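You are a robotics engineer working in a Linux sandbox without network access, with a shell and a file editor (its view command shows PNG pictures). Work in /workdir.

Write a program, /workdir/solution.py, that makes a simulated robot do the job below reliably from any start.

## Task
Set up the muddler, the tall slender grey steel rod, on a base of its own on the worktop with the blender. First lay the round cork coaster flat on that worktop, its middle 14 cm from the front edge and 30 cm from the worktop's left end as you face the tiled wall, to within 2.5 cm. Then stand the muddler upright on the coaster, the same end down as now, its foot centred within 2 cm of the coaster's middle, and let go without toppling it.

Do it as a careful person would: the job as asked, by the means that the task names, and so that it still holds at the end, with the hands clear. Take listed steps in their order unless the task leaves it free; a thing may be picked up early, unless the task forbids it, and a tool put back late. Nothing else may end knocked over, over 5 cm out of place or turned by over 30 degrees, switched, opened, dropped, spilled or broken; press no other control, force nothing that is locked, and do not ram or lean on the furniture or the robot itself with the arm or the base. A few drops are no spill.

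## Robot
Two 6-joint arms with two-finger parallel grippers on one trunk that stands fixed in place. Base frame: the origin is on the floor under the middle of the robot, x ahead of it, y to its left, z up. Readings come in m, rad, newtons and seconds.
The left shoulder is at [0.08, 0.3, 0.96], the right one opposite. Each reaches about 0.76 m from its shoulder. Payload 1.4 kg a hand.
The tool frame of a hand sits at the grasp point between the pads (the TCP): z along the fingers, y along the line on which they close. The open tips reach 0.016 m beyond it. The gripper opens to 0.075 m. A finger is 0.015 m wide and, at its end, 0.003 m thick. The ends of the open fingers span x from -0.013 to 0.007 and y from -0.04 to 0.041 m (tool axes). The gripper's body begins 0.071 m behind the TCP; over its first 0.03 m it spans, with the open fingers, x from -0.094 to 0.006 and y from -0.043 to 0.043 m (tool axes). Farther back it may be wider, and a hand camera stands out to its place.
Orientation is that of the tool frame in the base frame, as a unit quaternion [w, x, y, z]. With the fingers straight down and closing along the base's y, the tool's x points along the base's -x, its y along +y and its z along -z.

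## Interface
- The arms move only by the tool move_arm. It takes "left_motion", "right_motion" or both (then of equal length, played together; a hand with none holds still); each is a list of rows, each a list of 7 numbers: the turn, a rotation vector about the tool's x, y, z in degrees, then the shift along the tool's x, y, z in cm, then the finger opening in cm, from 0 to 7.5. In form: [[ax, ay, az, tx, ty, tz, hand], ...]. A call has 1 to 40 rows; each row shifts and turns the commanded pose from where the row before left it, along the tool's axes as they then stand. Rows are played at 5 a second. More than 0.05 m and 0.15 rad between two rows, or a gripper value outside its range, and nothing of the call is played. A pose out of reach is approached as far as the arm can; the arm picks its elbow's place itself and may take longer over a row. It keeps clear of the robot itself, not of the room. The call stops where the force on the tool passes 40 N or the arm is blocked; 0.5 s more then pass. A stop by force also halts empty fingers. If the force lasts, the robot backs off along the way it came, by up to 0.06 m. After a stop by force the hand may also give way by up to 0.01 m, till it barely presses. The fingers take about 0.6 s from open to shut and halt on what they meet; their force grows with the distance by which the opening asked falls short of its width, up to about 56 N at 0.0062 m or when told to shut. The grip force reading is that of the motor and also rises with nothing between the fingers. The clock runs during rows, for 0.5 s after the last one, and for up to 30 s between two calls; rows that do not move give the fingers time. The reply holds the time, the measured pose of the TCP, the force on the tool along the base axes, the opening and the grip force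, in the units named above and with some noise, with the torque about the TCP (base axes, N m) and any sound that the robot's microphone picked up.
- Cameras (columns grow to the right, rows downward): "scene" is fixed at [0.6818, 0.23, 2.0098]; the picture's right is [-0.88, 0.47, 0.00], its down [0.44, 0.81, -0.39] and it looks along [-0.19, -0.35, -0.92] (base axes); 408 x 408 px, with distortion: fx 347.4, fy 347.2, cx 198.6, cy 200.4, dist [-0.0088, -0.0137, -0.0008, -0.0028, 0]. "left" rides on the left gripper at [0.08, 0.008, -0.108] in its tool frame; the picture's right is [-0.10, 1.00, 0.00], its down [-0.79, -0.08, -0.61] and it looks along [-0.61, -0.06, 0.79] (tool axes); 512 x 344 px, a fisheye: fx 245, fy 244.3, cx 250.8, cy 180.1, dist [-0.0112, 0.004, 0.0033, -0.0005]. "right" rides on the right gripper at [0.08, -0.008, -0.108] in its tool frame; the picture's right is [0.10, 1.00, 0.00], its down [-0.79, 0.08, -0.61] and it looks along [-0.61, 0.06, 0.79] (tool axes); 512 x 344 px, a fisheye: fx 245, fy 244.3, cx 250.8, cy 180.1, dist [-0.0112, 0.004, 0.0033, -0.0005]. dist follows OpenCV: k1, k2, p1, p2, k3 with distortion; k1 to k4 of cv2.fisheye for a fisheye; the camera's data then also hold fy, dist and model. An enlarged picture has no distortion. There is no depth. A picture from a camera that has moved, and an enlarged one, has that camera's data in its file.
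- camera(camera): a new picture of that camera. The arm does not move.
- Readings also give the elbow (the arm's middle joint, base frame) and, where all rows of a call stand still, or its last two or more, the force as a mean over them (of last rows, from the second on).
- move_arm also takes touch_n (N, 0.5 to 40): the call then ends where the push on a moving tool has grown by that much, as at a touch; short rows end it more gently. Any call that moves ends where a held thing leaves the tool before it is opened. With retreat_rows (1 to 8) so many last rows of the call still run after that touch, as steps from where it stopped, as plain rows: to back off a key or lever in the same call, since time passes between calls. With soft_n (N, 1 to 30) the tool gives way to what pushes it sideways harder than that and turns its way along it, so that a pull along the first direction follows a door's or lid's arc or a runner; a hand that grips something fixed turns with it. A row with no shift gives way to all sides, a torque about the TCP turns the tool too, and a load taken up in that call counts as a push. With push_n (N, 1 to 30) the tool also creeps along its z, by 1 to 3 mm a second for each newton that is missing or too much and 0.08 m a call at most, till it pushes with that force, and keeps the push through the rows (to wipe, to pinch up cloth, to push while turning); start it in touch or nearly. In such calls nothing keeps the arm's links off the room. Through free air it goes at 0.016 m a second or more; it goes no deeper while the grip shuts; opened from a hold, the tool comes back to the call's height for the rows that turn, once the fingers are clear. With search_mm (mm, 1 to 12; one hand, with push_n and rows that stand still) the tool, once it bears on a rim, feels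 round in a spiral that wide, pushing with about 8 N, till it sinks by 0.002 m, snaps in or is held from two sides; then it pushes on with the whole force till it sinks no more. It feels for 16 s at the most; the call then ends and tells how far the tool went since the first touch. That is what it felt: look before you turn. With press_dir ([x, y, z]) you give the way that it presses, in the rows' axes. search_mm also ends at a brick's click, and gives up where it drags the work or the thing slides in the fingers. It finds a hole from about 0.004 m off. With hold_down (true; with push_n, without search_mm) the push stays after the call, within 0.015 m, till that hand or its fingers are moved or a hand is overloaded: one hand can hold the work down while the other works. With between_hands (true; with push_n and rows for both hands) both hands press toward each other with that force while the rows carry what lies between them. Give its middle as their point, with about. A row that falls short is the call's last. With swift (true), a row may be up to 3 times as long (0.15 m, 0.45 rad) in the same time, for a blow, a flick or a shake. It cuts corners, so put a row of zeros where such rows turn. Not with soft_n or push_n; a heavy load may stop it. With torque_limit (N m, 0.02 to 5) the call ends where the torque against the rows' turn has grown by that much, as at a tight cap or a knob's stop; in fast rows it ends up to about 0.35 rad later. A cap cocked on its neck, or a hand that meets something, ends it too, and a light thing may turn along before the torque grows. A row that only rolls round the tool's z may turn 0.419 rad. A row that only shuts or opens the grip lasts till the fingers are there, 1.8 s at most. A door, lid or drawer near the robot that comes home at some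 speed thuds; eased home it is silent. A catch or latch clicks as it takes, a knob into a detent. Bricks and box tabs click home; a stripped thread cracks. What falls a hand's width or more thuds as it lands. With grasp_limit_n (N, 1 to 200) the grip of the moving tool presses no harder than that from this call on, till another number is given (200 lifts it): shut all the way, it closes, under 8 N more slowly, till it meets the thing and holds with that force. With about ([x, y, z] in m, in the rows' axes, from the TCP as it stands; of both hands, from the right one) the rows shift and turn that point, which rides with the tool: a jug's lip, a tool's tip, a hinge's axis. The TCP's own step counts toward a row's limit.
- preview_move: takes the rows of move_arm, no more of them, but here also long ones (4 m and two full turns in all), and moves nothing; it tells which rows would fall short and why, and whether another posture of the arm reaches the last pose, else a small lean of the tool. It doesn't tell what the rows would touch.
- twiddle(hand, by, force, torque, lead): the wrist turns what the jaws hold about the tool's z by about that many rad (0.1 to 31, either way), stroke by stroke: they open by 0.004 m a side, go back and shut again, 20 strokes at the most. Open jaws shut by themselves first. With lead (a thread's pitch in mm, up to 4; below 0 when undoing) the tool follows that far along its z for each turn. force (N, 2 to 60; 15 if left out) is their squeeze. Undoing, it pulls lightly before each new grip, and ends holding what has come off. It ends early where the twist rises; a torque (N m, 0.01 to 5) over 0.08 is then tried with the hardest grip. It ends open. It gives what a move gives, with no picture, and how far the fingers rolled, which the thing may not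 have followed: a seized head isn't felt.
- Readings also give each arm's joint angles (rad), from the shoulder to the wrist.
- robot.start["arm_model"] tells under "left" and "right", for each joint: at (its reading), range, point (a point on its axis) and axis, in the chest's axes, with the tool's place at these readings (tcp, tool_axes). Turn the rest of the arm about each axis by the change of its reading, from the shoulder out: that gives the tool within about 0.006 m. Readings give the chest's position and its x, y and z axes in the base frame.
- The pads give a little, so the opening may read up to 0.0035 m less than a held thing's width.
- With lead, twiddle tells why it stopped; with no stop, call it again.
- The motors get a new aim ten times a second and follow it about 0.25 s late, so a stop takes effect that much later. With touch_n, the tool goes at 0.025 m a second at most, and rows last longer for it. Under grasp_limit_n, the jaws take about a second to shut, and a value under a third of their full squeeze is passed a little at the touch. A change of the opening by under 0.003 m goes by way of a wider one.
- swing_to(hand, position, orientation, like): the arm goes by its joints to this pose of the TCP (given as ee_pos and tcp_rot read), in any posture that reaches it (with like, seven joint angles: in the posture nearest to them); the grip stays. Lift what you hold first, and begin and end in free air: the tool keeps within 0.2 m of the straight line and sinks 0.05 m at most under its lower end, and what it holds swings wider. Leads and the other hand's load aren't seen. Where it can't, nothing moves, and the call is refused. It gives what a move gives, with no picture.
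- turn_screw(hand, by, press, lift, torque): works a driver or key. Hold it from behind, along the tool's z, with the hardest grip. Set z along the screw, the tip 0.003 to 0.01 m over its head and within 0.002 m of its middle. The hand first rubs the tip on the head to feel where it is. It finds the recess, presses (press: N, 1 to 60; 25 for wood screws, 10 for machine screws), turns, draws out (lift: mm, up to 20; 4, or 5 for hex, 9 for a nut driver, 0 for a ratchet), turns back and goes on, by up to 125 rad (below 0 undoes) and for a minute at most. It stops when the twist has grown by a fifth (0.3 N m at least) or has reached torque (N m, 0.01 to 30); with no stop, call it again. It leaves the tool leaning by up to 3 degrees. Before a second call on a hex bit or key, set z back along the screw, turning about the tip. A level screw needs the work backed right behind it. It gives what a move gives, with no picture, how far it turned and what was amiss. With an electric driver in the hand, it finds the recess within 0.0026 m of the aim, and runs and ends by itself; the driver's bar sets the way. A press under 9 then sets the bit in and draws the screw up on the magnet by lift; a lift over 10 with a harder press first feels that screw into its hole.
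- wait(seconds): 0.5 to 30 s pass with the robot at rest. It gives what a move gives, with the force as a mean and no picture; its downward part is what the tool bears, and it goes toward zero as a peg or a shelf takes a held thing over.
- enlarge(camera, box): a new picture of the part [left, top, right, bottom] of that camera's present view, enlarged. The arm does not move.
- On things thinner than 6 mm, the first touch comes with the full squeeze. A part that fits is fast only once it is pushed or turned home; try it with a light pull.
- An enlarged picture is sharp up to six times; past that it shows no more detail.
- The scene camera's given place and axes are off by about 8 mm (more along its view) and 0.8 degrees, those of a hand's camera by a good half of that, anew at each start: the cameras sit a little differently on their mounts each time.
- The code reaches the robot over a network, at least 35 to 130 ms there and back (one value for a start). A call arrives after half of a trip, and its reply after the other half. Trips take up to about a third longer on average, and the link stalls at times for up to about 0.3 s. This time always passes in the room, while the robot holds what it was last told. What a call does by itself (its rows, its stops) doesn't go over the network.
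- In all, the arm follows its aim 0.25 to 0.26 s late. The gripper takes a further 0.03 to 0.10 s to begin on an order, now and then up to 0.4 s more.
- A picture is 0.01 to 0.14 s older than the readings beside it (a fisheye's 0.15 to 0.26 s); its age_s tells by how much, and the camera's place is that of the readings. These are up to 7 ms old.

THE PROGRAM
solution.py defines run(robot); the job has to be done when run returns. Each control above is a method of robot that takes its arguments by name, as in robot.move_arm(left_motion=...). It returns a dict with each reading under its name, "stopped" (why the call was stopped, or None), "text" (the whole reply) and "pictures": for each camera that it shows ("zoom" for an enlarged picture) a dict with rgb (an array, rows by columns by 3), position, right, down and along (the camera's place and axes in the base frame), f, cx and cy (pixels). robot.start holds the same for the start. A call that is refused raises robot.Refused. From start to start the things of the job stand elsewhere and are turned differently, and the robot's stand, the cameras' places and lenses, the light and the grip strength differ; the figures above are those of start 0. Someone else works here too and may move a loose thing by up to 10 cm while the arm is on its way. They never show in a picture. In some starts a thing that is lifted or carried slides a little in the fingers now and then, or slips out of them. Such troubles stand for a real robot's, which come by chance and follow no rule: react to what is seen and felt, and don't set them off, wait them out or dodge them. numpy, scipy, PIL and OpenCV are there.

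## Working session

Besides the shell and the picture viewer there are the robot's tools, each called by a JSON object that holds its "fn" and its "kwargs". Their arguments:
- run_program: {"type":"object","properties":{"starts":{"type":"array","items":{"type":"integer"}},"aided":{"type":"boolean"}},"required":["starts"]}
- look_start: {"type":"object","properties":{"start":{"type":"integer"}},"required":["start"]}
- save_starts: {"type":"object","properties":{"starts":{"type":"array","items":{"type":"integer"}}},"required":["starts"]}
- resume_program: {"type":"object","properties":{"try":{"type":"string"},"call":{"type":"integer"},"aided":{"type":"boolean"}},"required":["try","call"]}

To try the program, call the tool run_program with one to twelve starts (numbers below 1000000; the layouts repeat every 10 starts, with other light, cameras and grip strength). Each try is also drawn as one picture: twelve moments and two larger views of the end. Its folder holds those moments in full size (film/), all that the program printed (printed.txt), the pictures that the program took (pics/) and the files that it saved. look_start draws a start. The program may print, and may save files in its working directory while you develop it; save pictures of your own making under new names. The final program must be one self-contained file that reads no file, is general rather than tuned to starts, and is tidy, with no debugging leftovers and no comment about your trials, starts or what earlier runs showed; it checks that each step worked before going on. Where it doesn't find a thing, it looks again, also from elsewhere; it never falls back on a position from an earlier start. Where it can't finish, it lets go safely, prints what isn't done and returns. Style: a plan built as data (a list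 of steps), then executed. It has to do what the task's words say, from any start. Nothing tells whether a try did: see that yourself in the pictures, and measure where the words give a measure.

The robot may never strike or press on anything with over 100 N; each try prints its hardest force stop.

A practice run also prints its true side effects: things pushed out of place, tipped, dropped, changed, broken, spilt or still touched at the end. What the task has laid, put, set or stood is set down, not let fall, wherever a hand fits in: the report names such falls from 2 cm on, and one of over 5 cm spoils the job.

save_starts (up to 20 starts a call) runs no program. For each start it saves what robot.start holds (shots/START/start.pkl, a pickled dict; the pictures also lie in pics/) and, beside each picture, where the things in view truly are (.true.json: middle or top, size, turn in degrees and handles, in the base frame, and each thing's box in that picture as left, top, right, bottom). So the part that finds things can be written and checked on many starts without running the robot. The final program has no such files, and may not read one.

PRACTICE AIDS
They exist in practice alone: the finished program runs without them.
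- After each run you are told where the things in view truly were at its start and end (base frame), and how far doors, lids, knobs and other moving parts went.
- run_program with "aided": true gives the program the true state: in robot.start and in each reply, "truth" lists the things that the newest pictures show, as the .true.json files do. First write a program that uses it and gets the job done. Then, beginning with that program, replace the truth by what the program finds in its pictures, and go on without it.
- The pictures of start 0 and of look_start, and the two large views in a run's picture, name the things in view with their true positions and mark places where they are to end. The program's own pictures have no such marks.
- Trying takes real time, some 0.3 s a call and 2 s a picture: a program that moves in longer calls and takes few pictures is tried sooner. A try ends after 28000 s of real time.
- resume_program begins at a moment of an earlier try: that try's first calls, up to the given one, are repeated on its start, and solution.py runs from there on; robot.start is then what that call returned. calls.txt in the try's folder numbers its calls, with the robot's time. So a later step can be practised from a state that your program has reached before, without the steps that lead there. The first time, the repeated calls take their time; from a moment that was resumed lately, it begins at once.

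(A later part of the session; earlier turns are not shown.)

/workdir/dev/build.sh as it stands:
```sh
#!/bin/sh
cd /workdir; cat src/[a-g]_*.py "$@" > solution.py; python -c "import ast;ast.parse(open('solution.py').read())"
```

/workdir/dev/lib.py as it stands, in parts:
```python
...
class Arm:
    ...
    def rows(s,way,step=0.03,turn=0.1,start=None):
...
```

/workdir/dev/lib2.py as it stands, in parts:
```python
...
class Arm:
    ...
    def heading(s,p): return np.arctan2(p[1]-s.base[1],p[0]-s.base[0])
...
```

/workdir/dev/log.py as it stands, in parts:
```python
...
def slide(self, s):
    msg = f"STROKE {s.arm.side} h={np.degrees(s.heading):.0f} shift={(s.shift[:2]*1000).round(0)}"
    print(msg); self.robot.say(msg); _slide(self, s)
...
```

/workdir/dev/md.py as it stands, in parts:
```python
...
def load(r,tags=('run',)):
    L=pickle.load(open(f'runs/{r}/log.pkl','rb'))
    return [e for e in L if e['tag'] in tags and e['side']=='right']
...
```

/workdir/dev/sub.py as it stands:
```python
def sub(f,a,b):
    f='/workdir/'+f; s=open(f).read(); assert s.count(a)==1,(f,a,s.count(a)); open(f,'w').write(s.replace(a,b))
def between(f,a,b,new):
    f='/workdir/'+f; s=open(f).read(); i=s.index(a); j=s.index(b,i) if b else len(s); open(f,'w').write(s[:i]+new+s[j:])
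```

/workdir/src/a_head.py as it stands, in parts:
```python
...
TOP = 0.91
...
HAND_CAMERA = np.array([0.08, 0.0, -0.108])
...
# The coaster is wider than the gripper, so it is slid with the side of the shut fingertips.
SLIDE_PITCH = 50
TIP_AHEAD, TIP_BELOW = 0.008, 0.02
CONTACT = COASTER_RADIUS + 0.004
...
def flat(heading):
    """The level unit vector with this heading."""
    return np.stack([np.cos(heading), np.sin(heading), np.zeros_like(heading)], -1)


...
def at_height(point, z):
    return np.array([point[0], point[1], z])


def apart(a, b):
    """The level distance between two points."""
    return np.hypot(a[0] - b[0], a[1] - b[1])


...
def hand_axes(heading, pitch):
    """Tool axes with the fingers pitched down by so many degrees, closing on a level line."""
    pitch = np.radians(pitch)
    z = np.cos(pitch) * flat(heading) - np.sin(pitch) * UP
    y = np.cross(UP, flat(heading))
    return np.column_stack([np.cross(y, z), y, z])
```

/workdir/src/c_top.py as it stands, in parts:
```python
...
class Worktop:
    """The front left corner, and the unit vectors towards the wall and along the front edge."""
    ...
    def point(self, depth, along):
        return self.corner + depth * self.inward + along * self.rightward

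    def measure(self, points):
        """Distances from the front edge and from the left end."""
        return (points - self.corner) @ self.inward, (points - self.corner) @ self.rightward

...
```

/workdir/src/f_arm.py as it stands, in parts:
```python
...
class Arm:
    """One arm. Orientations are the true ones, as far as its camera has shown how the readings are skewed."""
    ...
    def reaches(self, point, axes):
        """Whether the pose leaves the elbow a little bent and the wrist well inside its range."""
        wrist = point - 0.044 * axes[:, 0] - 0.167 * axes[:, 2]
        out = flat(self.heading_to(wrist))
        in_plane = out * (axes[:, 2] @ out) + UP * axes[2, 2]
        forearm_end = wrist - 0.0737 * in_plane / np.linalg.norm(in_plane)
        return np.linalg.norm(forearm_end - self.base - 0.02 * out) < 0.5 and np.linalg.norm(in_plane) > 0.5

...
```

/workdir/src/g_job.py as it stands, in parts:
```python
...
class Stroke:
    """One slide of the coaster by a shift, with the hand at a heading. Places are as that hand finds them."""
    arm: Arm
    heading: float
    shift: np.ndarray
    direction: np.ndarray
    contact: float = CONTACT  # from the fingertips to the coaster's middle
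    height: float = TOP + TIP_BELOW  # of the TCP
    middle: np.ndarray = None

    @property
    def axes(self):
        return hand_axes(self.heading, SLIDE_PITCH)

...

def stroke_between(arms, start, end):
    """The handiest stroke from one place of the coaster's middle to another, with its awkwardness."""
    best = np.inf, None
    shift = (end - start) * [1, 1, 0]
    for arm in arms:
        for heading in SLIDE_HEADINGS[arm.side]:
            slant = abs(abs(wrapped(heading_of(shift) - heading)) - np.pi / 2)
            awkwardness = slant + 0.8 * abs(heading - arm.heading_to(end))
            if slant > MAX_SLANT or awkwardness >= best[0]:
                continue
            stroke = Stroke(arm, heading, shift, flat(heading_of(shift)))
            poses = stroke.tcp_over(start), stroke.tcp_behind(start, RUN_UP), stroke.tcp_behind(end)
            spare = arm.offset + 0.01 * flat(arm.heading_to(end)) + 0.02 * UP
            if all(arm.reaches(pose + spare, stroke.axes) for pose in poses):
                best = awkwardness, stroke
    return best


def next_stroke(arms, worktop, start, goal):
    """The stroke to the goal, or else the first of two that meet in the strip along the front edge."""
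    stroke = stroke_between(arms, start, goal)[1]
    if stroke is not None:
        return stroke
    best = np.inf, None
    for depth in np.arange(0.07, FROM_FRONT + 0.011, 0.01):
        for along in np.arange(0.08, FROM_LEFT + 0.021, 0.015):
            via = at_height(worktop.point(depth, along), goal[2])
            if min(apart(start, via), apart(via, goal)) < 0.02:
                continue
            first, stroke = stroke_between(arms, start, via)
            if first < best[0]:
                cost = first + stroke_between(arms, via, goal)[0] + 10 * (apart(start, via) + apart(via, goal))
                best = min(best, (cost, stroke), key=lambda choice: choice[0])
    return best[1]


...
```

{"fn": "run_program", "kwargs": {"starts": [200,311,422,533,644,755,866,977,1088,1199,314158,271823]}}

```text
start 200: the program ran to its end; ended at 190 s after 208 calls; force stops 0; side effects: none; picture: runs/026_start200/film.png
truly, at the start (base frame, m): coaster middle [0.455, 0.157, 0.913], turned -144.0 degrees; left back bar worktop top [0.688, -0.073, 0.91], turned -90.0 degrees; steel muddler middle [0.635, -0.365, 1.012], turned 38.0 degrees; sponge middle [0.49, -0.23, 0.926]; blender speed dial middle [0.619, 0.004, 0.995], turned to 0.0 degrees (shut 0.0, open 120.0); blender middle [0.71, 0.02, 0.985], turned -80.0 degrees
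truly, at the end (base frame, m): coaster middle [0.515, -0.062, 0.913], turned -153.0 degrees; left back bar worktop top [0.688, -0.073, 0.91], turned -90.0 degrees; steel muddler middle [0.515, -0.056, 1.018], turned 72.0 degrees; sponge middle [0.49, -0.23, 0.926]; blender speed dial middle [0.619, 0.004, 0.995], turned to 0.0 degrees (shut 0.0, open 120.0)
truly, parts that move: blender speed dial turns from 0 (shut) to 120 (open) degrees: 0 at the start, 0 to 0 on the way, 0 at the end; back bar cupboard door turns from 0 (shut) to 94 (open) degrees: 0 at the start, 0 to 0 on the way, 0 at the end; tap spout turns from 0 (shut) to 60 (open) degrees: 0 at the start, 0 to 0 on the way, 0 at the end
Done: the muddler stands on the coaster.

start 311: the program ran to its end; ended at 192 s after 200 calls; force stops 0; side effects: none; picture: runs/026_start311/film.png
truly, at the start (base frame, m): coaster middle [0.448, 0.203, 0.913], turned 39.0 degrees; left back bar worktop top [0.688, 0.027, 0.91], turned -90.0 degrees; steel muddler middle [0.643, -0.172, 1.012], turned -110.0 degrees; sponge middle [0.49, -0.13, 0.926]; blender speed dial middle [0.619, 0.104, 0.995], turned to 0.0 degrees (shut 0.0, open 120.0)
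truly, at the end (base frame, m): coaster middle [0.525, 0.034, 0.913], turned 32.0 degrees; left back bar worktop top [0.688, 0.027, 0.91], turned -90.0 degrees; steel muddler middle [0.524, 0.034, 1.018], turned -87.0 degrees; sponge middle [0.49, -0.13, 0.926]; blender speed dial middle [0.619, 0.104, 0.995], turned to 0.0 degrees (shut 0.0, open 120.0)
truly, parts that move: blender speed dial turns from 0 (shut) to 120 (open) degrees: 0 at the start, 0 to 0 on the way, 0 at the end; back bar cupboard door turns from 0 (shut) to 94 (open) degrees: 0 at the start, 0 to 0 on the way, 0 at the end
Done: the muddler stands on the coaster.

start 422: the program ran to its end; ended at 199 s after 211 calls; force stops 0; side effects: none; picture: runs/026_start422/film.png
truly, at the start (base frame, m): coaster middle [0.448, 0.124, 0.913], turned 1.0 degrees; left back bar worktop top [0.688, -0.073, 0.91], turned -90.0 degrees; steel muddler middle [0.615, -0.331, 1.012], turned 26.0 degrees; sponge middle [0.49, -0.23, 0.926]; blender speed dial middle [0.619, 0.004, 0.995], turned to 0.0 degrees (shut 0.0, open 120.0); blender middle [0.71, 0.02, 0.985], turned -80.0 degrees
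truly, at the end (base frame, m): coaster middle [0.521, -0.074, 0.913], turned -6.0 degrees; left back bar worktop top [0.688, -0.073, 0.91], turned -90.0 degrees; steel muddler middle [0.518, -0.076, 1.018], turned 54.0 degrees; sponge middle [0.49, -0.23, 0.926]; blender speed dial middle [0.619, 0.004, 0.995], turned to 0.0 degrees (shut 0.0, open 120.0)
truly, parts that move: blender speed dial turns from 0 (shut) to 120 (open) degrees: 0 at the start, 0 to 0 on the way, 0 at the end; back bar cupboard door turns from 0 (shut) to 94 (open) degrees: 0 at the start, 0 to 0 on the way, 0 at the end; tap spout turns from 0 (shut) to 60 (open) degrees: 0 at the start, 0 to 0 on the way, 0 at the end
Done: the muddler stands on the coaster.

start 533: the program ran to its end; ended at 210 s after 229 calls; force stops 0; side effects: none; picture: runs/026_start533/film.png
truly, at the start (base frame, m): coaster middle [0.377, 0.234, 0.913], turned 180.0 degrees; left back bar worktop top [0.638, -0.023, 0.91], turned -90.0 degrees; steel muddler middle [0.683, -0.154, 1.012], turned 130.0 degrees; blender speed dial middle [0.569, 0.054, 0.995], turned to 0.0 degrees (shut 0.0, open 120.0); sponge middle [0.44, -0.18, 0.926]; blender middle [0.66, 0.07, 0.985], turned -80.0 degrees; blender jug middle [0.664, 0.045, 1.163], turned -80.0 degrees
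truly, at the end (base frame, m): coaster middle [0.469, -0.021, 0.913], turned 163.0 degrees; left back bar worktop top [0.638, -0.023, 0.91], turned -90.0 degrees; steel muddler middle [0.471, -0.02, 1.018], turned 154.0 degrees; sponge middle [0.44, -0.18, 0.926]; blender speed dial middle [0.569, 0.054, 0.995], turned to 0.0 degrees (shut 0.0, open 120.0); blender jug middle [0.664, 0.045, 1.163], turned -80.0 degrees; blender middle [0.66, 0.07, 0.985], turned -80.0 degrees
truly, parts that move: blender speed dial turns from 0 (shut) to 120 (open) degrees: 0 at the start, 0 to 0 on the way, 0 at the end; back bar cupboard door turns from 0 (shut) to 94 (open) degrees: 0 at the start, 0 to 0 on the way, 0 at the end
Done: the muddler stands on the coaster.

start 644: the program ran to its end; ended at 50 s after 45 calls; force stops 0; side effects: none; picture: runs/026_start644/film.png
truly, at the start (base frame, m): coaster middle [0.489, 0.075, 0.913], turned 91.0 degrees; left back bar worktop top [0.688, -0.123, 0.91], turned -90.0 degrees; steel muddler middle [0.642, -0.353, 1.012], turned -130.0 degrees; sponge middle [0.49, -0.28, 0.926]; blender speed dial middle [0.619, -0.046, 0.995], turned to 0.0 degrees (shut 0.0, open 120.0); back bar cupboard door middle [0.427, -0.098, 0.515], turned to 0.0 degrees (shut 0.0, open 94.0)
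truly, at the end (base frame, m): coaster middle [0.567, 0.021, 0.913], turned 95.0 degrees; left back bar worktop top [0.688, -0.123, 0.91], turned -90.0 degrees; steel muddler middle [0.642, -0.353, 1.012], turned -130.0 degrees; sponge middle [0.49, -0.28, 0.926]; blender speed dial middle [0.619, -0.046, 0.995], turned to 0.0 degrees (shut 0.0, open 120.0)
truly, parts that move: blender speed dial turns from 0 (shut) to 120 (open) degrees: 0 at the start, 0 to 0 on the way, 0 at the end; back bar cupboard door turns from 0 (shut) to 94 (open) degrees: 0 at the start, 0 to 0 on the way, 0 at the end
Looking for the coaster again: the coaster has been moved
Could not lay the coaster at its place: the coaster is out of reach
Not done: lay the coaster at its place; find the muddler; sight the coaster from both hands; grip the muddler; lift the muddler; carry the muddler to the coaster; set the muddler on the coaster's middle; let go of the muddler; check that the muddler stands; take the hands away

start 755: the program ran to its end; ended at 311 s after 327 calls; force stops 0; side effects: none; picture: runs/026_start755/film.png
truly, at the start (base frame, m): coaster middle [0.536, 0.185, 0.913], turned -41.0 degrees; left back bar worktop top [0.738, -0.023, 0.91], turned -90.0 degrees; steel muddler middle [0.707, -0.119, 1.012], turned -36.0 degrees; sponge middle [0.54, -0.18, 0.926]; blender speed dial middle [0.669, 0.054, 0.995], turned to 0.0 degrees (shut 0.0, open 120.0)
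truly, at the end (base frame, m): coaster middle [0.567, -0.019, 0.913], turned -47.0 degrees; left back bar worktop top [0.738, -0.023, 0.91], turned -90.0 degrees; steel muddler middle [0.564, -0.02, 1.018], turned -23.0 degrees; sponge middle [0.54, -0.18, 0.926]; blender speed dial middle [0.669, 0.054, 0.995], turned to 0.0 degrees (shut 0.0, open 120.0)
truly, parts that move: blender speed dial turns from 0 (shut) to 120 (open) degrees: 0 at the start, 0 to 0 on the way, 0 at the end; back bar cupboard door turns from 0 (shut) to 94 (open) degrees: 0 at the start, 0 to 0 on the way, 0 at the end
Done: the muddler stands on the coaster.

start 866: the program ran to its end; ended at 201 s after 219 calls; force stops 0; side effects: none; picture: runs/026_start866/film.png
truly, at the start (base frame, m): coaster middle [0.416, 0.167, 0.913], turned 107.0 degrees; left back bar worktop top [0.638, -0.073, 0.91], turned -90.0 degrees; steel muddler middle [0.615, -0.369, 1.012], turned 63.0 degrees; sponge middle [0.44, -0.23, 0.926]; blender speed dial middle [0.569, 0.004, 0.995], turned to 0.0 degrees (shut 0.0, open 120.0)
truly, at the end (base frame, m): coaster middle [0.474, -0.064, 0.913], turned 95.0 degrees; left back bar worktop top [0.638, -0.073, 0.91], turned -90.0 degrees; steel muddler middle [0.476, -0.063, 1.018], turned 98.0 degrees; sponge middle [0.44, -0.23, 0.926]; blender speed dial middle [0.569, 0.004, 0.995], turned to 0.0 degrees (shut 0.0, open 120.0)
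truly, parts that move: blender speed dial turns from 0 (shut) to 120 (open) degrees: 0 at the start, 0 to 0 on the way, 0 at the end; back bar cupboard door turns from 0 (shut) to 94 (open) degrees: 0 at the start, 0 to 0 on the way, 0 at the end; tap spout turns from 0 (shut) to 60 (open) degrees: 0 at the start, 0 to 0 on the way, 0 at the end; tap lever turns from 0 (shut) to 40 (open) degrees: 0 at the start, 0 to 0 on the way, 0 at the end
Done: the muddler stands on the coaster.

start 977: the program ran to its end; ended at 171 s after 166 calls; force stops 0; side effects: none; picture: runs/026_start977/film.png
truly, at the start (base frame, m): coaster middle [0.453, -0.029, 0.913], turned -23.0 degrees; left back bar worktop top [0.688, -0.073, 0.91], turned -90.0 degrees; steel muddler middle [0.675, -0.155, 1.012], turned -126.0 degrees; sponge middle [0.49, -0.23, 0.926]; blender speed dial middle [0.619, 0.004, 0.995], turned to 0.0 degrees (shut 0.0, open 120.0); blender middle [0.71, 0.02, 0.985], turned -80.0 degrees
truly, at the end (base frame, m): coaster middle [0.511, -0.069, 0.913], turned -31.0 degrees; left back bar worktop top [0.688, -0.073, 0.91], turned -90.0 degrees; steel muddler middle [0.507, -0.068, 1.018], turned -112.0 degrees; sponge middle [0.49, -0.23, 0.926]; blender speed dial middle [0.619, 0.004, 0.995], turned to 0.0 degrees (shut 0.0, open 120.0)
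truly, parts that move: blender speed dial turns from 0 (shut) to 120 (open) degrees: 0 at the start, 0 to 0 on the way, 0 at the end; back bar cupboard door turns from 0 (shut) to 94 (open) degrees: 0 at the start, 0 to 0 on the way, 0 at the end
Done: the muddler stands on the coaster.

start 1088: the program ran to its end; ended at 185 s after 193 calls; force stops 0; side effects: none; picture: runs/026_start1088/film.png
truly, at the start (base frame, m): coaster middle [0.565, 0.207, 0.913], turned 100.0 degrees; left back bar worktop top [0.738, -0.023, 0.91], turned -90.0 degrees; steel muddler middle [0.716, -0.307, 1.012], turned 160.0 degrees; sponge middle [0.54, -0.18, 0.926]
truly, at the end (base frame, m): coaster middle [0.568, -0.012, 0.913], turned 97.0 degrees; left back bar worktop top [0.738, -0.023, 0.91], turned -90.0 degrees; steel muddler middle [0.572, -0.01, 1.018], turned -170.0 degrees; sponge middle [0.54, -0.18, 0.926]
truly, parts that move: blender speed dial turns from 0 (shut) to 120 (open) degrees: 0 at the start, 0 to 0 on the way, 0 at the end; back bar cupboard door turns from 0 (shut) to 94 (open) degrees: 0 at the start, 0 to 0 on the way, 0 at the end; tap spout turns from 0 (shut) to 60 (open) degrees: 0 at the start, 0 to 0 on the way, 0 at the end
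Done: the muddler stands on the coaster.

start 1199: the program ran to its end; ended at 208 s after 207 calls; force stops 0; side effects: none; picture: runs/026_start1199/film.png
truly, at the start (base frame, m): coaster middle [0.489, 0.008, 0.913], turned 151.0 degrees; left back bar worktop top [0.688, -0.073, 0.91], turned -90.0 degrees; steel muddler middle [0.623, -0.263, 1.012], turned 103.0 degrees; sponge middle [0.49, -0.23, 0.926]; blender speed dial middle [0.619, 0.004, 0.995], turned to 0.0 degrees (shut 0.0, open 120.0); blender middle [0.71, 0.02, 0.985], turned -80.0 degrees
truly, at the end (base frame, m): coaster middle [0.515, -0.067, 0.913], turned 151.0 degrees; left back bar worktop top [0.688, -0.073, 0.91], turned -90.0 degrees; steel muddler middle [0.515, -0.066, 1.018], turned 125.0 degrees; sponge middle [0.49, -0.23, 0.926]; blender speed dial middle [0.619, 0.004, 0.995], turned to 0.0 degrees (shut 0.0, open 120.0)
truly, parts that move: blender speed dial turns from 0 (shut) to 120 (open) degrees: 0 at the start, 0 to 0 on the way, 0 at the end; back bar cupboard door turns from 0 (shut) to 94 (open) degrees: 0 at the start, 0 to 0 on the way, 0 at the end
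Looking for the coaster again: the coaster has been moved
Done: the muddler stands on the coaster.

start 314158: the program ran to its end; ended at 197 s after 219 calls; force stops 0; side effects: none; picture: runs/026_start314158/film.png
truly, at the start (base frame, m): coaster middle [0.565, 0.207, 0.913], turned 100.0 degrees; left back bar worktop top [0.738, -0.023, 0.91], turned -90.0 degrees; steel muddler middle [0.716, -0.307, 1.012], turned 160.0 degrees; sponge middle [0.54, -0.18, 0.926]
truly, at the end (base frame, m): coaster middle [0.572, -0.017, 0.913], turned 98.0 degrees; left back bar worktop top [0.738, -0.023, 0.91], turned -90.0 degrees; steel muddler middle [0.572, -0.018, 1.018], turned -172.0 degrees; sponge middle [0.54, -0.18, 0.926]
truly, parts that move: blender speed dial turns from 0 (shut) to 120 (open) degrees: 0 at the start, 0 to 0 on the way, 0 at the end; back bar cupboard door turns from 0 (shut) to 94 (open) degrees: 0 at the start, 0 to 0 on the way, 0 at the end; tap spout turns from 0 (shut) to 60 (open) degrees: 0 at the start, 0 to 0 on the way, 0 at the end
Done: the muddler stands on the coaster.

start 271823: the program ran to its end; ended at 223 s after 231 calls; force stops 0; side effects: none; picture: runs/026_start271823/film.png
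truly, at the start (base frame, m): coaster middle [0.377, 0.234, 0.913], turned 180.0 degrees; left back bar worktop top [0.638, -0.023, 0.91], turned -90.0 degrees; steel muddler middle [0.683, -0.154, 1.012], turned 130.0 degrees; sponge middle [0.44, -0.18, 0.926]; blender speed dial middle [0.569, 0.054, 0.995], turned to 0.0 degrees (shut 0.0, open 120.0); blender middle [0.66, 0.07, 0.985], turned -80.0 degrees; blender jug middle [0.664, 0.045, 1.163], turned -80.0 degrees
truly, at the end (base frame, m): coaster middle [0.471, -0.022, 0.913], turned 178.0 degrees; left back bar worktop top [0.638, -0.023, 0.91], turned -90.0 degrees; steel muddler middle [0.468, -0.02, 1.018], turned 154.0 degrees; sponge middle [0.44, -0.18, 0.926]; blender speed dial middle [0.569, 0.054, 0.995], turned to 0.0 degrees (shut 0.0, open 120.0); blender jug middle [0.664, 0.045, 1.163], turned -80.0 degrees; blender middle [0.66, 0.07, 0.985], turned -80.0 degrees
truly, parts that move: blender speed dial turns from 0 (shut) to 120 (open) degrees: 0 at the start, 0 to 0 on the way, 0 at the end; back bar cupboard door turns from 0 (shut) to 94 (open) degrees: 0 at the start, 0 to 0 on the way, 0 at the end
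Looking for the coaster again: the coaster has been moved
Done: the muddler stands on the coaster.
```

View /workdir/runs/026_start644/film.png

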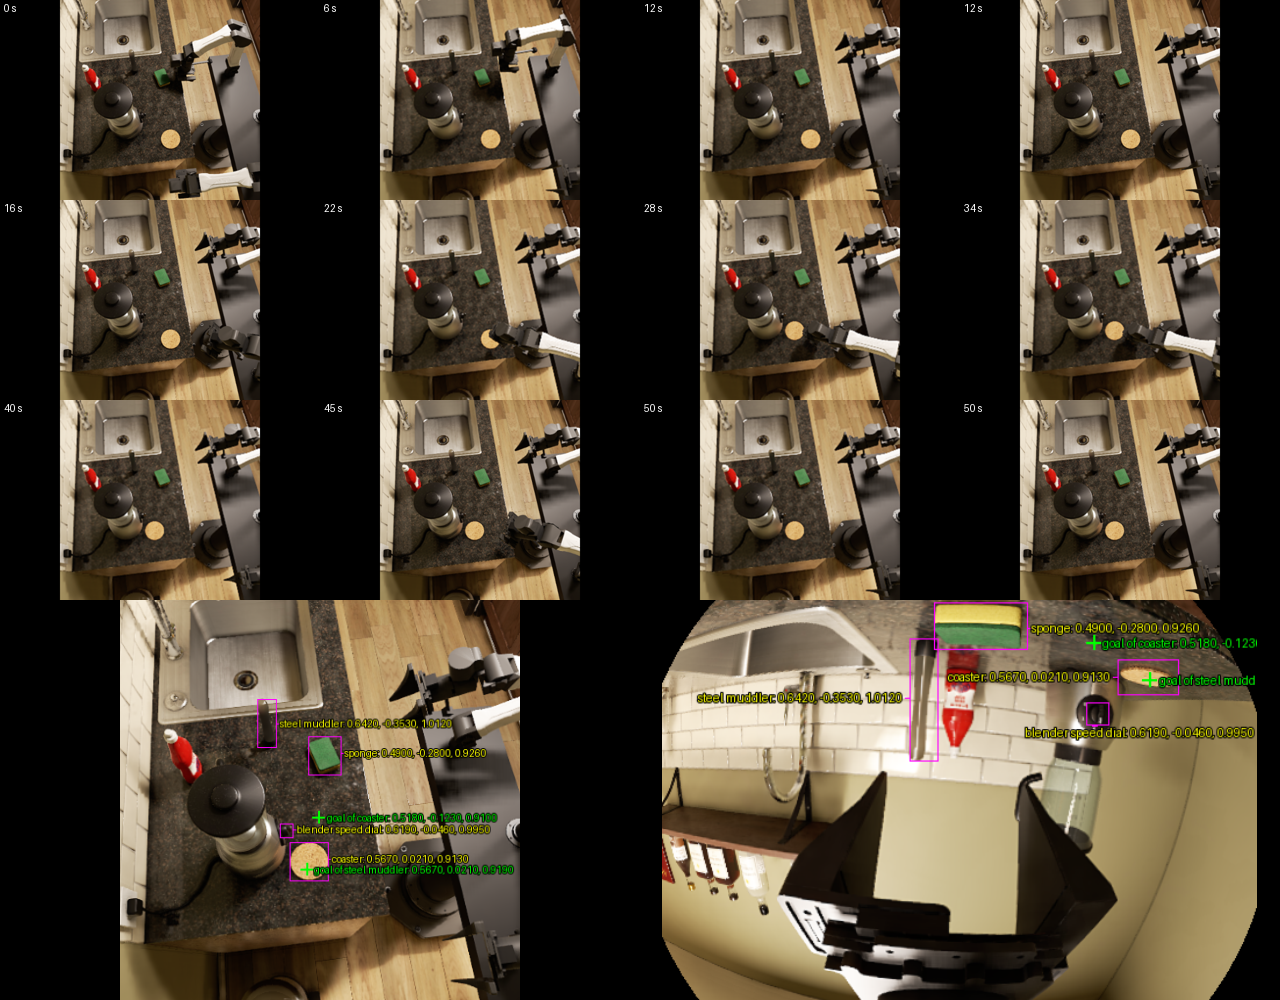

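View /workdir/runs/026_start755/film.png

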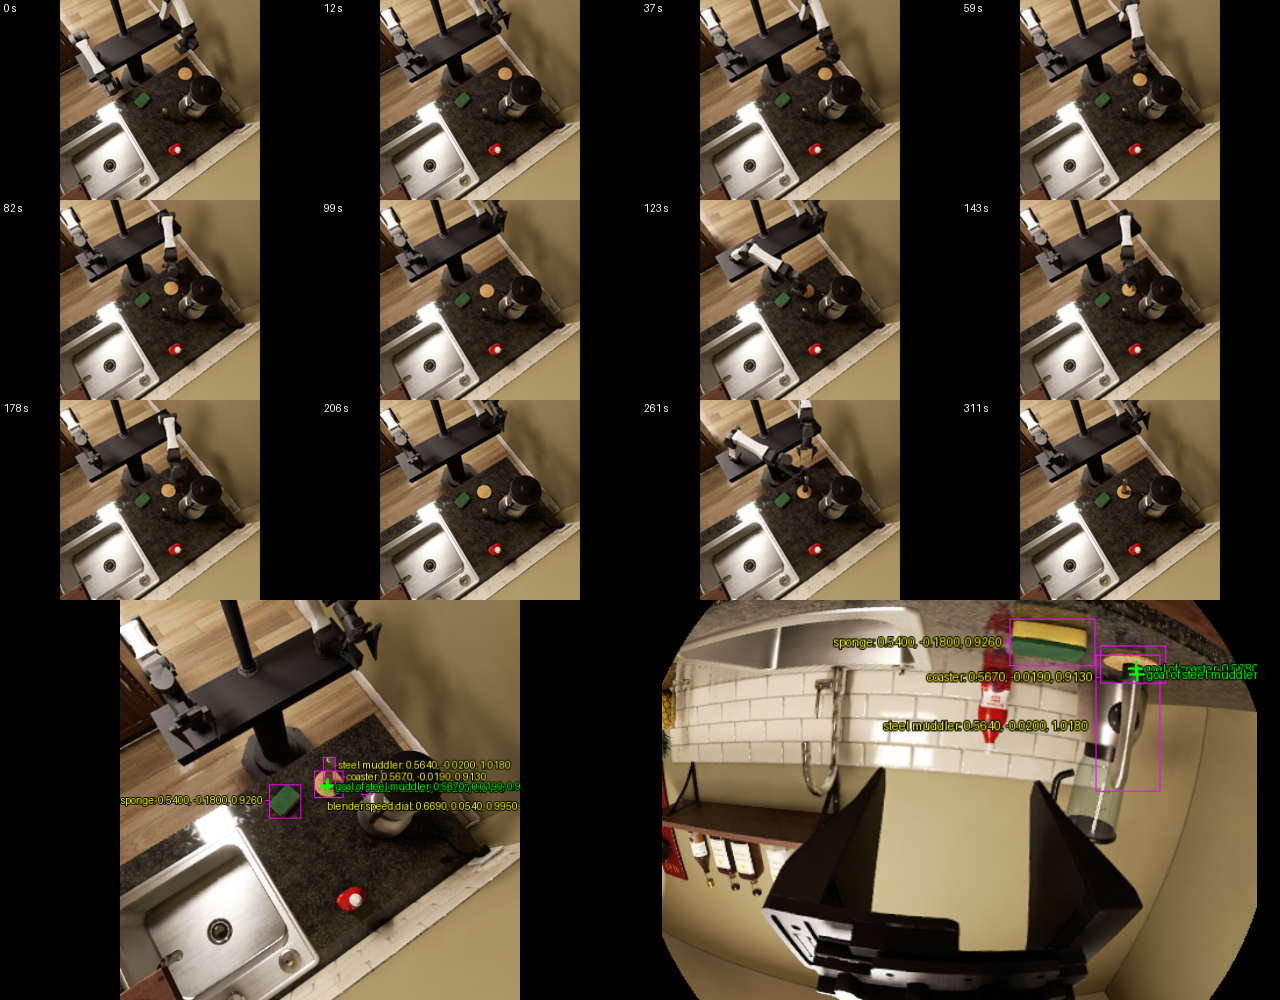

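```bash
cd /workdir && cat dev/t3.py; ls runs/026_start644 runs/026_start644/pics | head -40
```

```text
import pickle,json,numpy as np,time
exec(open('/workdir/solution.py').read())
class Rb: pass
for n in range(10):
    r=Rb(); r.start=pickle.load(open(f'/workdir/shots/{n}/start.pkl','rb'))
    T={t['name']:t for t in json.load(open(f'/workdir/shots/{n}/pics/000_scene.true.json'))['things']}
    arms=[Arm(r,'left'),Arm(r,'right')]
    c=np.array(T['coaster']['centre'])+[0,0,.003]; g=np.array(T['left back bar worktop']['top'])-[0.17,0,-0.006]
    w=Worktop(g+[-0.14,0.3,-0.006],flat(0.0),flat(-np.pi/2))
    def plan(c):
        out=[]
        for i in range(4):
            if apart(c,g)<0.008: break
            s=next_stroke(arms,w,c,g)
            if s is None: out.append(None); break
            c=c+s.shift; out.append((s.arm.side[0],round(np.degrees(s.heading)),(s.shift[:2]*1000).round(0).astype(int).tolist()))
        return out
    t=time.time(); print(n,g[:2],plan(c),round(time.time()-t,2))
    if n in (4,5):
      for a in range(0,360,45): print('   ',a,plan(g+0.015*flat(np.radians(a))),plan(g+0.05*flat(np.radians(a))))
runs/026_start644:
calls.txt
film
film.png
pics
printed.txt
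solution.py

runs/026_start644/pics:
000_left.json
000_left.png
000_right.json
000_right.png
000_scene.json
000_scene.png
007_left.json
007_left.png
010_right.json
010_right.png
011_scene.json
011_scene.png
012_scene.json
012_scene.png
015_left.json
015_left.png
016_scene.json
016_scene.png
021_left.json
021_left.png
038_left.json
038_left.png
043_scene.json
043_scene.png
046_left.json
046_left.png
047_scene.json
047_scene.png
```

{"fn": "save_starts", "kwargs": {"starts": [644]}}

```text
shots/644: start.pkl, pics/000_scene.true.json, pics/000_right.true.json, pics/000_left.true.json
```

```bash
cd /workdir && cat > dev/t21.py <<'EOF'
import pickle,json,numpy as np,time,sys
exec(''.join(open(f'/workdir/src/{n}.py').read() for n in ('a_head','b_view','c_top','d_coaster','e_muddler','f_arm','g_job')))
class Rb: pass
def tr(n): return {t['name']:t for t in json.load(open(f'/workdir/shots/{n}/pics/000_scene.true.json'))['things']}
LAY={}
for n in range(60):
    for k,t in tr(n).items(): LAY.setdefault(n%10,{}).setdefault(k,t)
def setup(n):
    r=Rb(); r.start=pickle.load(open(f'/workdir/shots/{n}/start.pkl','rb')); T=LAY[n%10]
    arms=[Arm(r,'left'),Arm(r,'right')]
    c=np.array(T['coaster']['centre'])+[0,0,.003]; g=np.array(T['left back bar worktop']['top'])-[0.17,0,-0.006]
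    w=Worktop(g+[-0.14,0.3,-0.006],flat(0.0),flat(-np.pi/2))
    return arms,w,c,g
if __name__=='__main__':
    for n in list(range(10))+[14,24,34,44,54,644,15,25,35,45,55]:
        arms,w,c,g=setup(n); print(n,arms[0].base.round(3),arms[1].base.round(3),np.round(w.measure(c),3),g.round(3))
EOF
sleep 3; python dev/t21.py
```

```text
0 [0.06 0.3  0.96] [ 0.06 -0.3   0.96] [0.077 0.07 ] [ 0.518 -0.073  0.916]
1 [0.06 0.3  0.96] [ 0.06 -0.3   0.96] [0.07  0.124] [0.518 0.027 0.916]
2 [0.06 0.3  0.96] [ 0.06 -0.3   0.96] [0.07  0.103] [ 0.518 -0.073  0.916]
3 [0.06 0.3  0.96] [ 0.06 -0.3   0.96] [0.049 0.043] [ 0.468 -0.023  0.916]
4 [0.06 0.3  0.96] [ 0.06 -0.3   0.96] [0.111 0.102] [ 0.518 -0.123  0.916]
5 [0.06 0.3  0.96] [ 0.06 -0.3   0.96] [0.108 0.092] [ 0.568 -0.023  0.916]
6 [0.06 0.3  0.96] [ 0.06 -0.3   0.96] [0.088 0.06 ] [ 0.468 -0.073  0.916]
7 [0.06 0.3  0.96] [ 0.06 -0.3   0.96] [0.075 0.256] [ 0.518 -0.073  0.916]
8 [0.06 0.3  0.96] [ 0.06 -0.3   0.96] [0.137 0.07 ] [ 0.568 -0.023  0.916]
9 [0.06 0.3  0.96] [ 0.06 -0.3   0.96] [0.111 0.219] [ 0.518 -0.073  0.916]
14 [0.06 0.3  0.96] [ 0.06 -0.3   0.96] [0.111 0.102] [ 0.518 -0.123  0.916]
24 [0.06 0.3  0.96] [ 0.06 -0.3   0.96] [0.111 0.102] [ 0.518 -0.123  0.916]
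34 [0.06 0.3  0.96] [ 0.06 -0.3   0.96] [0.111 0.102] [ 0.518 -0.123  0.916]
44 [0.06 0.3  0.96] [ 0.06 -0.3   0.96] [0.111 0.102] [ 0.518 -0.123  0.916]
54 [0.06 0.3  0.96] [ 0.06 -0.3   0.96] [0.111 0.102] [ 0.518 -0.123  0.916]
644 [0.06 0.3  0.96] [ 0.06 -0.3   0.96] [0.111 0.102] [ 0.518 -0.123  0.916]
15 [0.06 0.3  0.96] [ 0.06 -0.3   0.96] [0.108 0.092] [ 0.568 -0.023  0.916]
25 [0.06 0.3  0.96] [ 0.06 -0.3   0.96] [0.108 0.092] [ 0.568 -0.023  0.916]
35 [0.06 0.3  0.96] [ 0.06 -0.3   0.96] [0.108 0.092] [ 0.568 -0.023  0.916]
45 [0.06 0.3  0.96] [ 0.06 -0.3   0.96] [0.108 0.092] [ 0.568 -0.023  0.916]
55 [0.06 0.3  0.96] [ 0.06 -0.3   0.96] [0.108 0.092] [ 0.568 -0.023  0.916]
```

```bash
cd /workdir && cat > dev/t22.py <<'EOF'
exec(open('dev/t21.py').read().split("if __name__")[0])
import multiprocessing as mp
def cover(n):
    arms,w,c0,g=setup(n)
    for a in arms: a.offset=np.array([float(sys.argv[1]),-float(sys.argv[1])*(1 if a.side=='left' else -1),0])
    d0,a0=w.measure(c0); rows=[]
    for depth in np.arange(0.25,0.03,-0.02):
        s='%.2f '%depth
        for along in np.arange(0.04,0.37,0.02):
            c=at_height(w.point(depth,along),g[2])
            if apart(c,c0)>0.105: s+=' '; continue
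            if np.hypot(depth-0.332,along-0.207)<0.14: s+='B'; continue
            for i in range(5):
                if apart(c,g)<0.012: s+=str(i); break
                k=next_stroke(arms,w,c,g)
                if k is None: s+='X'; break
                c=c+k.shift
            else: s+='L'
        rows.append(s)
    return ['%-22s'%('layout %d'%n)]+rows
with mp.Pool(2) as p: R=p.map(cover,range(10))
for b in (R[:5],R[5:]):
    for line in zip(*b): print('|'.join(line))
EOF
time python dev/t22.py 0.0; python dev/t22.py 0.012
```

```text
layout 0              |layout 1              |layout 2              |layout 3              |layout 4              
0.25                  |0.25                  |0.25                  |0.25                  |0.25                  
0.23                  |0.23                  |0.23                  |0.23                  |0.23                  
0.21                  |0.21                  |0.21                  |0.21                  |0.21   222            
0.19                  |0.19                  |0.19                  |0.19                  |0.19 2222222          
0.17 1111             |0.17    111           |0.17   111            |0.17                  |0.17 11122222         
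0.15 111111           |0.15  1111111         |0.15 1111111          |0.15 11               |0.15 11111111         
0.13 1111111          |0.13 111111111        |0.13 11111111         |0.13 1111             |0.13 111111111        
0.11 1111111          |0.11 1111111111       |0.11 111111111        |0.11 11111            |0.11 221111111        
0.09 1111111          |0.09 1111111111       |0.09 111111111        |0.09 11111            |0.09 222211111        
0.07 1111111          |0.07 1111111111       |0.07 111111111        |0.07 111111           |0.07 22111111         
0.05 1111111          |0.05 1111111111       |0.05 111111111        |0.05 111111           |0.05 22111111         
layout 5              |layout 6              |layout 7              |layout 8              |layout 9              
0.25                  |0.25                  |0.25                  |0.25                  |0.25                  
0.23                  |0.23                  |0.23                  |0.23 XXXX             |0.23                  
0.21   XX             |0.21                  |0.21                  |0.21 2XXXXB           |0.21         BBB      
0.19 111111           |0.19 111              |0.19                  |0.19 1111111          |0.19       1111222    
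0.17 1111111          |0.17 11111            |0.17          11222   |0.17 1111111          |0.17      111111222   
0.15 11111111         |0.15 111111           |0.15         1111101  |0.15 1111111          |0.15      111111110   
0.13 11111111         |0.13 111111           |0.13        111111011 |0.13 1111111          |0.13     11111111101  
0.11 11111111         |0.11 1111111          |0.11       1111111211 |0.11 1111111          |0.11     11111111121  
0.09 11111111         |0.09 1111111          |0.09       1111112211 |0.09 1111111          |0.09     11111111221  
0.07 11111111         |0.07 1111111          |0.07       11111122211|0.07 111111           |0.07      111111122   
0.05 1111111          |0.05 111111           |0.05       1111122221 |0.05 11111            |0.05      111111222   
layout 0              |layout 1              |layout 2              |layout 3              |layout 4              
0.25                  |0.25                  |0.25                  |0.25                  |0.25                  
0.23                  |0.23                  |0.23                  |0.23                  |0.23                  
0.21                  |0.21                  |0.21                  |0.21                  |0.21   2XX            
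0.19                  |0.19                  |0.19                  |0.19                  |0.19 222222X          
0.17 1111             |0.17    111           |0.17   111            |0.17                  |0.17 22222222         
0.15 111111           |0.15  1111111         |0.15 1111111          |0.15 11               |0.15 22222222         
0.13 1111111          |0.13 111111111        |0.13 11111111         |0.13 1111             |0.13 222222221        
0.11 1111111          |0.11 1111111111       |0.11 111111111        |0.11 11111            |0.11 222222111        
0.09 1111111          |0.09 1111111111       |0.09 111111111        |0.09 11111            |0.09 222211111        
0.07 1111111          |0.07 1111111111       |0.07 111111111        |0.07 111111           |0.07 22211111         
0.05 1111211          |0.05 1111111111       |0.05 111121111        |0.05 111111           |0.05 22111111         
layout 5              |layout 6              |layout 7              |layout 8              |layout 9              
0.25                  |0.25                  |0.25                  |0.25                  |0.25                  
0.23                  |0.23                  |0.23                  |0.23 XXXX             |0.23                  
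0.21   XX             |0.21                  |0.21                  |0.21 XXXXXB           |0.21         BBB      
0.19 222XXX           |0.19 111              |0.19                  |0.19 222XXXX          |0.19       11XXX22    
0.17 2222222          |0.17 11111            |0.17          12222   |0.17 2222222          |0.17      111112222   
0.15 11111111         |0.15 111111           |0.15         1111201  |0.15 1111111          |0.15      111111120   
0.13 11111111         |0.13 111111           |0.13        111111011 |0.13 1111111          |0.13     11111111101  
0.11 11111111         |0.11 1111111          |0.11       1111111221 |0.11 1111111          |0.11     11111111122  
0.09 11111111         |0.09 1111111          |0.09       1111112212 |0.09 1111111          |0.09     11111111221  
0.07 11111122         |0.07 1111111          |0.07       11111122212|0.07 111111           |0.07      111111122   
0.05 1111222          |0.05 111111           |0.05       1111122221 |0.05 11112            |0.05      111111222   
real	0m33.300s
user	0m56.629s
sys	0m0.165s
```

```bash
cd /workdir && ls runs | sed 's/_.*//' | uniq -c | head -30 | tr '\n' ' '; echo; grep -l -i -E "push_n|drag" runs/00*/solution.py | head; for r in runs/001* runs/002* runs/003*; do echo "== $r"; head -c 700 $r/printed.txt; done 2>/dev/null | head -70
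```

```text
      1 002       1 003       1 004       1 005       2 006       1 007       2 008       3 009      12 012       5 013       3 014       3 015       8 016       6 017       3 018       3 019       6 020       8 021       3 022      10 023      12 024       4 025      12 026 
runs/004_start0/solution.py
runs/005_start1/solution.py
runs/006_start2/solution.py
runs/006_start3/solution.py
runs/008_start1/solution.py
runs/008_start2/solution.py
== runs/001*
== runs/002_start1
== runs/003_start0
['stopped', 'text', 'clock', 'left_ee_pos', 'left_tcp_rot', 'left_contact_force', 'left_torque', 'left_opening', 'left_grasp_force', 'left_joint angles', 'left_elbow', 'right_ee_pos', 'right_tcp_rot', 'right_contact_force', 'right_torque', 'right_opening', 'right_grasp_force', 'right_joint angles', 'right_elbow', 'chest position', 'chest axes', 'truth', 'pictures', 'arm_model']
[{'name': 'coaster', 'centre': [0.455, 0.157, 0.913], 'size': [0.1, 0.1, 0.006], 'yaw': -144.0, 'tilt': 0, 'foot_top_z': [0.91, 0.916]}, {'name': 'left back bar worktop', 'top': [0.688, -0.073, 0.91], 'size': [0.597, 0.596], 'yaw': -90.0}, {'name': 'steel muddler', 'centre': [0.635, -0.365, 1.012], 'size': [0.036, 0.0
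```

```bash
cd /workdir && grep -n -i -E "push_n|drag" runs/004_start0/solution.py runs/005_start1/solution.py runs/006_start2/solution.py runs/008_start1/solution.py | cut -c1-230 | head -20; for r in runs/004_start0 runs/005_start1 runs/006_start2 runs/006_start3 runs/008_start1; do echo "== $r"; wc -l $r/printed.txt; grep -i -E "drag|push" $r/printed.txt | cut -c1-210 | head -7; done
```

```text
runs/004_start0/solution.py:61:    L.still(4,push_n=4); L.say()
runs/004_start0/solution.py:65:        L.go(p,hand_rot(L.heading(p),np.radians(60)),step=0.008,push_n=4)
runs/005_start1/solution.py:131:        A.still(10,push_n=4,press_dir=down()); A.say(); mud(A.r)
runs/005_start1/solution.py:132:        A.still(4,push_n=4,press_dir=down()); A.say(); mud(A.r)
runs/005_start1/solution.py:136:        A.go(p,hand_rot(A.heading(p),P)@C.T,step=0.008,push_n=4,press_dir=down()); mud(A.r)
runs/005_start1/solution.py:163:    for _ in range(2): R.still(6,push_n=2,press_dir=down); R.say(); mud(R.r)
runs/006_start2/solution.py:164:        print('DRAG hand',((A.pos-p0)*1000).round(0),'coaster',((c1-c0)*1000).round(0))
runs/008_start1/solution.py:143:            A.r=robot.move_arm(left_motion=[[0,0,0,0,0,0,0]]*8,push_n=pn,press_dir=dn); A.say()
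runs/008_start1/solution.py:146:            A.r=robot.move_arm(left_motion=[[0,0,0,*map(float,A.aim[1].T@[0.1,-0.6,0]),0]]*6,push_n=pn,press_dir=dn); A.aim=(A.aim[0]+[0.006,-0.036,-0.015],A.aim[1])
== runs/004_start0
48 runs/004_start0/printed.txt
== runs/005_start1
84 runs/005_start1/printed.txt
== runs/006_start2
94 runs/006_start2/printed.txt
DRAG hand [  73. -208.   -6.] coaster [  6. -11.   0.]
DRAG hand [  66. -198.   -6.] coaster [  7. -13.   0.]
DRAG hand [  58. -184.   -6.] coaster [  8. -16.   0.]
DRAG hand [  47. -171.   -6.] coaster [  5. -10.   0.]
== runs/006_start3
90 runs/006_start3/printed.txt
DRAG hand [  88. -255.   -2.] coaster [ 12. -11.   0.]
DRAG hand [  78. -247.   -4.] coaster [  8. -14.   0.]
DRAG hand [  73. -243.   -4.] coaster [ 10. -20.   0.]
DRAG hand [  67. -232.   -4.] coaster [  9. -21.   0.]
== runs/008_start1
47 runs/008_start1/printed.txt
RESULT push [ 0.029 -0.042 -0.019] [-9.0, 7.6, 9.3]
RESULT push [ 0.029 -0.038 -0.02 ] [-8.2, 12.8, 11.0]
RESULT push [ 0.03  -0.032 -0.023] [1.6, -0.6, 1.3]
RESULT push [ 0.031 -0.012 -0.023] [-9.2, 12.9, 11.4]
RESULT push [ 0.028 -0.001 -0.024] [-10.7, 16.0, 11.6]
RESULT push [ 0.027  0.004 -0.024] [-9.3, 16.6, 13.5]
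```

```bash
cd /workdir && cat > dev/t23.py <<'EOF'
exec(open('dev/t21.py').read().split("if __name__")[0])
arms,w,c0,g=setup(4); A=arms[0]
P=A.pivots; print(P.round(4)); print(np.round(A.model['axis'],2).tolist()); print(np.round(A.model['range'],2).tolist()); print(np.linalg.norm(np.diff(P,axis=0),axis=1).round(4))
for pitch in (55,50,45,40,35):
    for dh in (0,20,40):
        ax=hand_axes(np.radians(dh),pitch); r=0.4
        while A.reaches(at_height(A.base+[r,0,0],TOP+0.016),ax): r+=0.001
        r2=0.4
        while A.reaches(at_height(A.base+[r2+0.01,0,0],TOP+0.04),ax): r2+=0.001
        print(pitch,dh,'%.3f %.3f'%(r,r2),'cam z %.3f'%((ax@HAND_CAMERA)[2]),end=' | ')
    print()
EOF
python dev/t23.py; grep -h -E "OOR" runs/02*/trace.txt | head -5
```

```text
[[0.0599 0.3    0.9192]
 [0.0799 0.3001 0.9601]
 [0.0799 0.3001 0.9601]
 [0.1982 0.3006 1.1961]
 [0.4406 0.3018 1.1263]
 [0.4802 0.302  1.0524]
 [0.4408 0.302  1.017 ]]
[[0.0, 0.0, -1.0], [-0.0, 1.0, 0.0], [0.0, 0.0, 0.0], [-0.0, 1.0, 0.0], [-0.0, 1.0, 0.0], [1.0, 0.0, 0.0], [-0.0, -0.01, 1.0]]
[[-2.58, 3.02], [-1.54, 2.06], [0.0, 0.0], [0.03, 3.05], [-1.54, 1.54], [0.03, 3.11], [-2.06, 2.06]]
[0.0455 0.     0.264  0.2523 0.0838 0.053 ]
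55 0 0.586 0.565 cam z 0.043 | 55 20 0.579 0.558 cam z 0.043 | 55 40 0.559 0.538 cam z 0.043 | 
50 0 0.609 0.589 cam z 0.031 | 50 20 0.601 0.581 cam z 0.031 | 50 40 0.577 0.556 cam z 0.031 | 
45 0 0.631 0.612 cam z 0.020 | 45 20 0.622 0.602 cam z 0.020 | 45 40 0.594 0.574 cam z 0.020 | 
40 0 0.652 0.634 cam z 0.008 | 40 20 0.642 0.624 cam z 0.008 | 40 40 0.612 0.593 cam z 0.008 | 
35 0 0.672 0.655 cam z -0.004 | 35 20 0.662 0.644 cam z -0.004 | 35 40 0.629 0.611 cam z -0.004 | 
```

```bash
cd /workdir && grep -h "^SLIDE_PITCH" runs/*/solution.py | sort | uniq -c; python - <<'EOF'
import json
for t in json.load(open('/workdir/shots/0/pics/000_scene.true.json'))['things']:
    if 'blender' in t['name']: print(t)
exec(open('dev/sub.py').read())
sub('src/a_head.py','SLIDE_PITCH = 50\n','SLIDE_PITCHES = 50, 45\n')
sub('src/g_job.py','''    """One slide of the coaster by a shift, with the hand at a heading. Places are as that hand finds them."""
    arm: Arm
    heading: float
''','''    """One slide of the coaster by a shift, with the hand at a heading and pitch. Places are as that hand finds them."""
    arm: Arm
    heading: float
    pitch: float
''')
sub('src/g_job.py','return hand_axes(self.heading, SLIDE_PITCH)','return hand_axes(self.heading, self.pitch)')
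sub('src/g_job.py','def stroke_between(arms, start, end):','def stroke_between(arms, start, end, pitch):')
sub('src/g_job.py','Stroke(arm, heading, shift,','Stroke(arm, heading, pitch, shift,')
sub('src/g_job.py','def next_stroke(arms, worktop, start, goal):','def stroke_towards(arms, worktop, start, goal, pitch):')
sub('src/g_job.py','stroke_between(arms, start, goal)[1]','stroke_between(arms, start, goal, pitch)[1]')
sub('src/g_job.py','''            first, stroke = stroke_between(arms, start, via)
            if first < best[0]:
                cost = first + stroke_between(arms, via, goal)[0] + 10 * (apart(start, via) + apart(via, goal))
                best = min(best, (cost, stroke), key=lambda choice: choice[0])
    return best[1]
''','''            first, stroke = stroke_between(arms, start, via, pitch)
            if first < best[0]:
                cost = first + stroke_between(arms, via, goal, pitch)[0] + 10 * (apart(start, via) + apart(via, goal))
                best = min(best, (cost, stroke), key=lambda choice: choice[0])
    return best[1]


def next_stroke(arms, worktop, start, goal):
    """A flatter hand reaches farther but brings its camera nearer to the worktop, so it is the last choice."""
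    strokes = (stroke_towards(arms, worktop, start, goal, pitch) for pitch in SLIDE_PITCHES)
    return next((stroke for stroke in strokes if stroke is not None), None)
''')
EOF
python dev/t22.py 0.012 | awk -F'|' '{print}' | grep -v -E "^0.(25|13|11|09|07|05)"; python dev/t22.py 0.0 | grep -v -E "^0.(25|15|13|11|09|07|05)" | tail -5
```

```text
     98 SLIDE_PITCH = 50
{'name': 'blender speed dial', 'centre': [0.619, 0.004, 0.995], 'handles': [[0.62, 0.004, 0.995]], 'moves': 'turns', 'axis': [0.98, 0.17, -0.06], 'pivot': [0.63, 0.006, 0.994], 'now': 0.0, 'shut_open': [0.0, 120.0], 'box': [168, 257, 180, 269]}
{'name': 'blender', 'centre': [0.71, 0.02, 0.985], 'size': [0.17, 0.17, 0.15], 'yaw': -80.0, 'tilt': 0, 'foot_top_z': [0.91, 1.06], 'box': [122, 260, 179, 315]}
layout 0              |layout 1              |layout 2              |layout 3              |layout 4              
0.23                  |0.23                  |0.23                  |0.23                  |0.23                  
0.21                  |0.21                  |0.21                  |0.21                  |0.21   222            
0.19                  |0.19                  |0.19                  |0.19                  |0.19 2222222          
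0.17 1111             |0.17    111           |0.17   111            |0.17                  |0.17 22222222         
0.15 111111           |0.15  1111111         |0.15 1111111          |0.15 11               |0.15 22222222         
layout 5              |layout 6              |layout 7              |layout 8              |layout 9              
0.23                  |0.23                  |0.23                  |0.23 XXXX             |0.23                  
0.21   11             |0.21                  |0.21                  |0.21 1111XB           |0.21         BBB      
0.19 222111           |0.19 111              |0.19                  |0.19 2221111          |0.19       1111222    
0.17 2222222          |0.17 11111            |0.17          12222   |0.17 2222222          |0.17      111112222   
0.15 11111111         |0.15 111111           |0.15         1111201  |0.15 1111111          |0.15      111111120   
layout 5              |layout 6              |layout 7              |layout 8              |layout 9              
0.23                  |0.23                  |0.23                  |0.23 2XXX             |0.23                  
0.21   11             |0.21                  |0.21                  |0.21 21111B           |0.21         BBB      
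0.19 111111           |0.19 111              |0.19                  |0.19 1111111          |0.19       1111222    
0.17 1111111          |0.17 11111            |0.17          11222   |0.17 1111111          |0.17      111111222   
```

```bash
cd /workdir && tail -12 runs/026_start644/calls.txt | cut -c1-140; dev/build.sh dev/log.py; sed -i 's/STROKE {s.arm.side} h=/STROKE {s.arm.side} p={s.pitch} h=/' dev/log.py; dev/build.sh dev/log.py
```

```text
34 37.3 s move_arm
35 40.2 s move_arm
36 41.0 s move_arm
37 41.1 s camera
38 43.6 s move_arm
39 44.7 s wait
40 44.8 s camera
41 45.1 s camera
42 47.6 s move_arm
43 48.8 s move_arm
44 49.6 s move_arm
45 50.4 s move_arm
```

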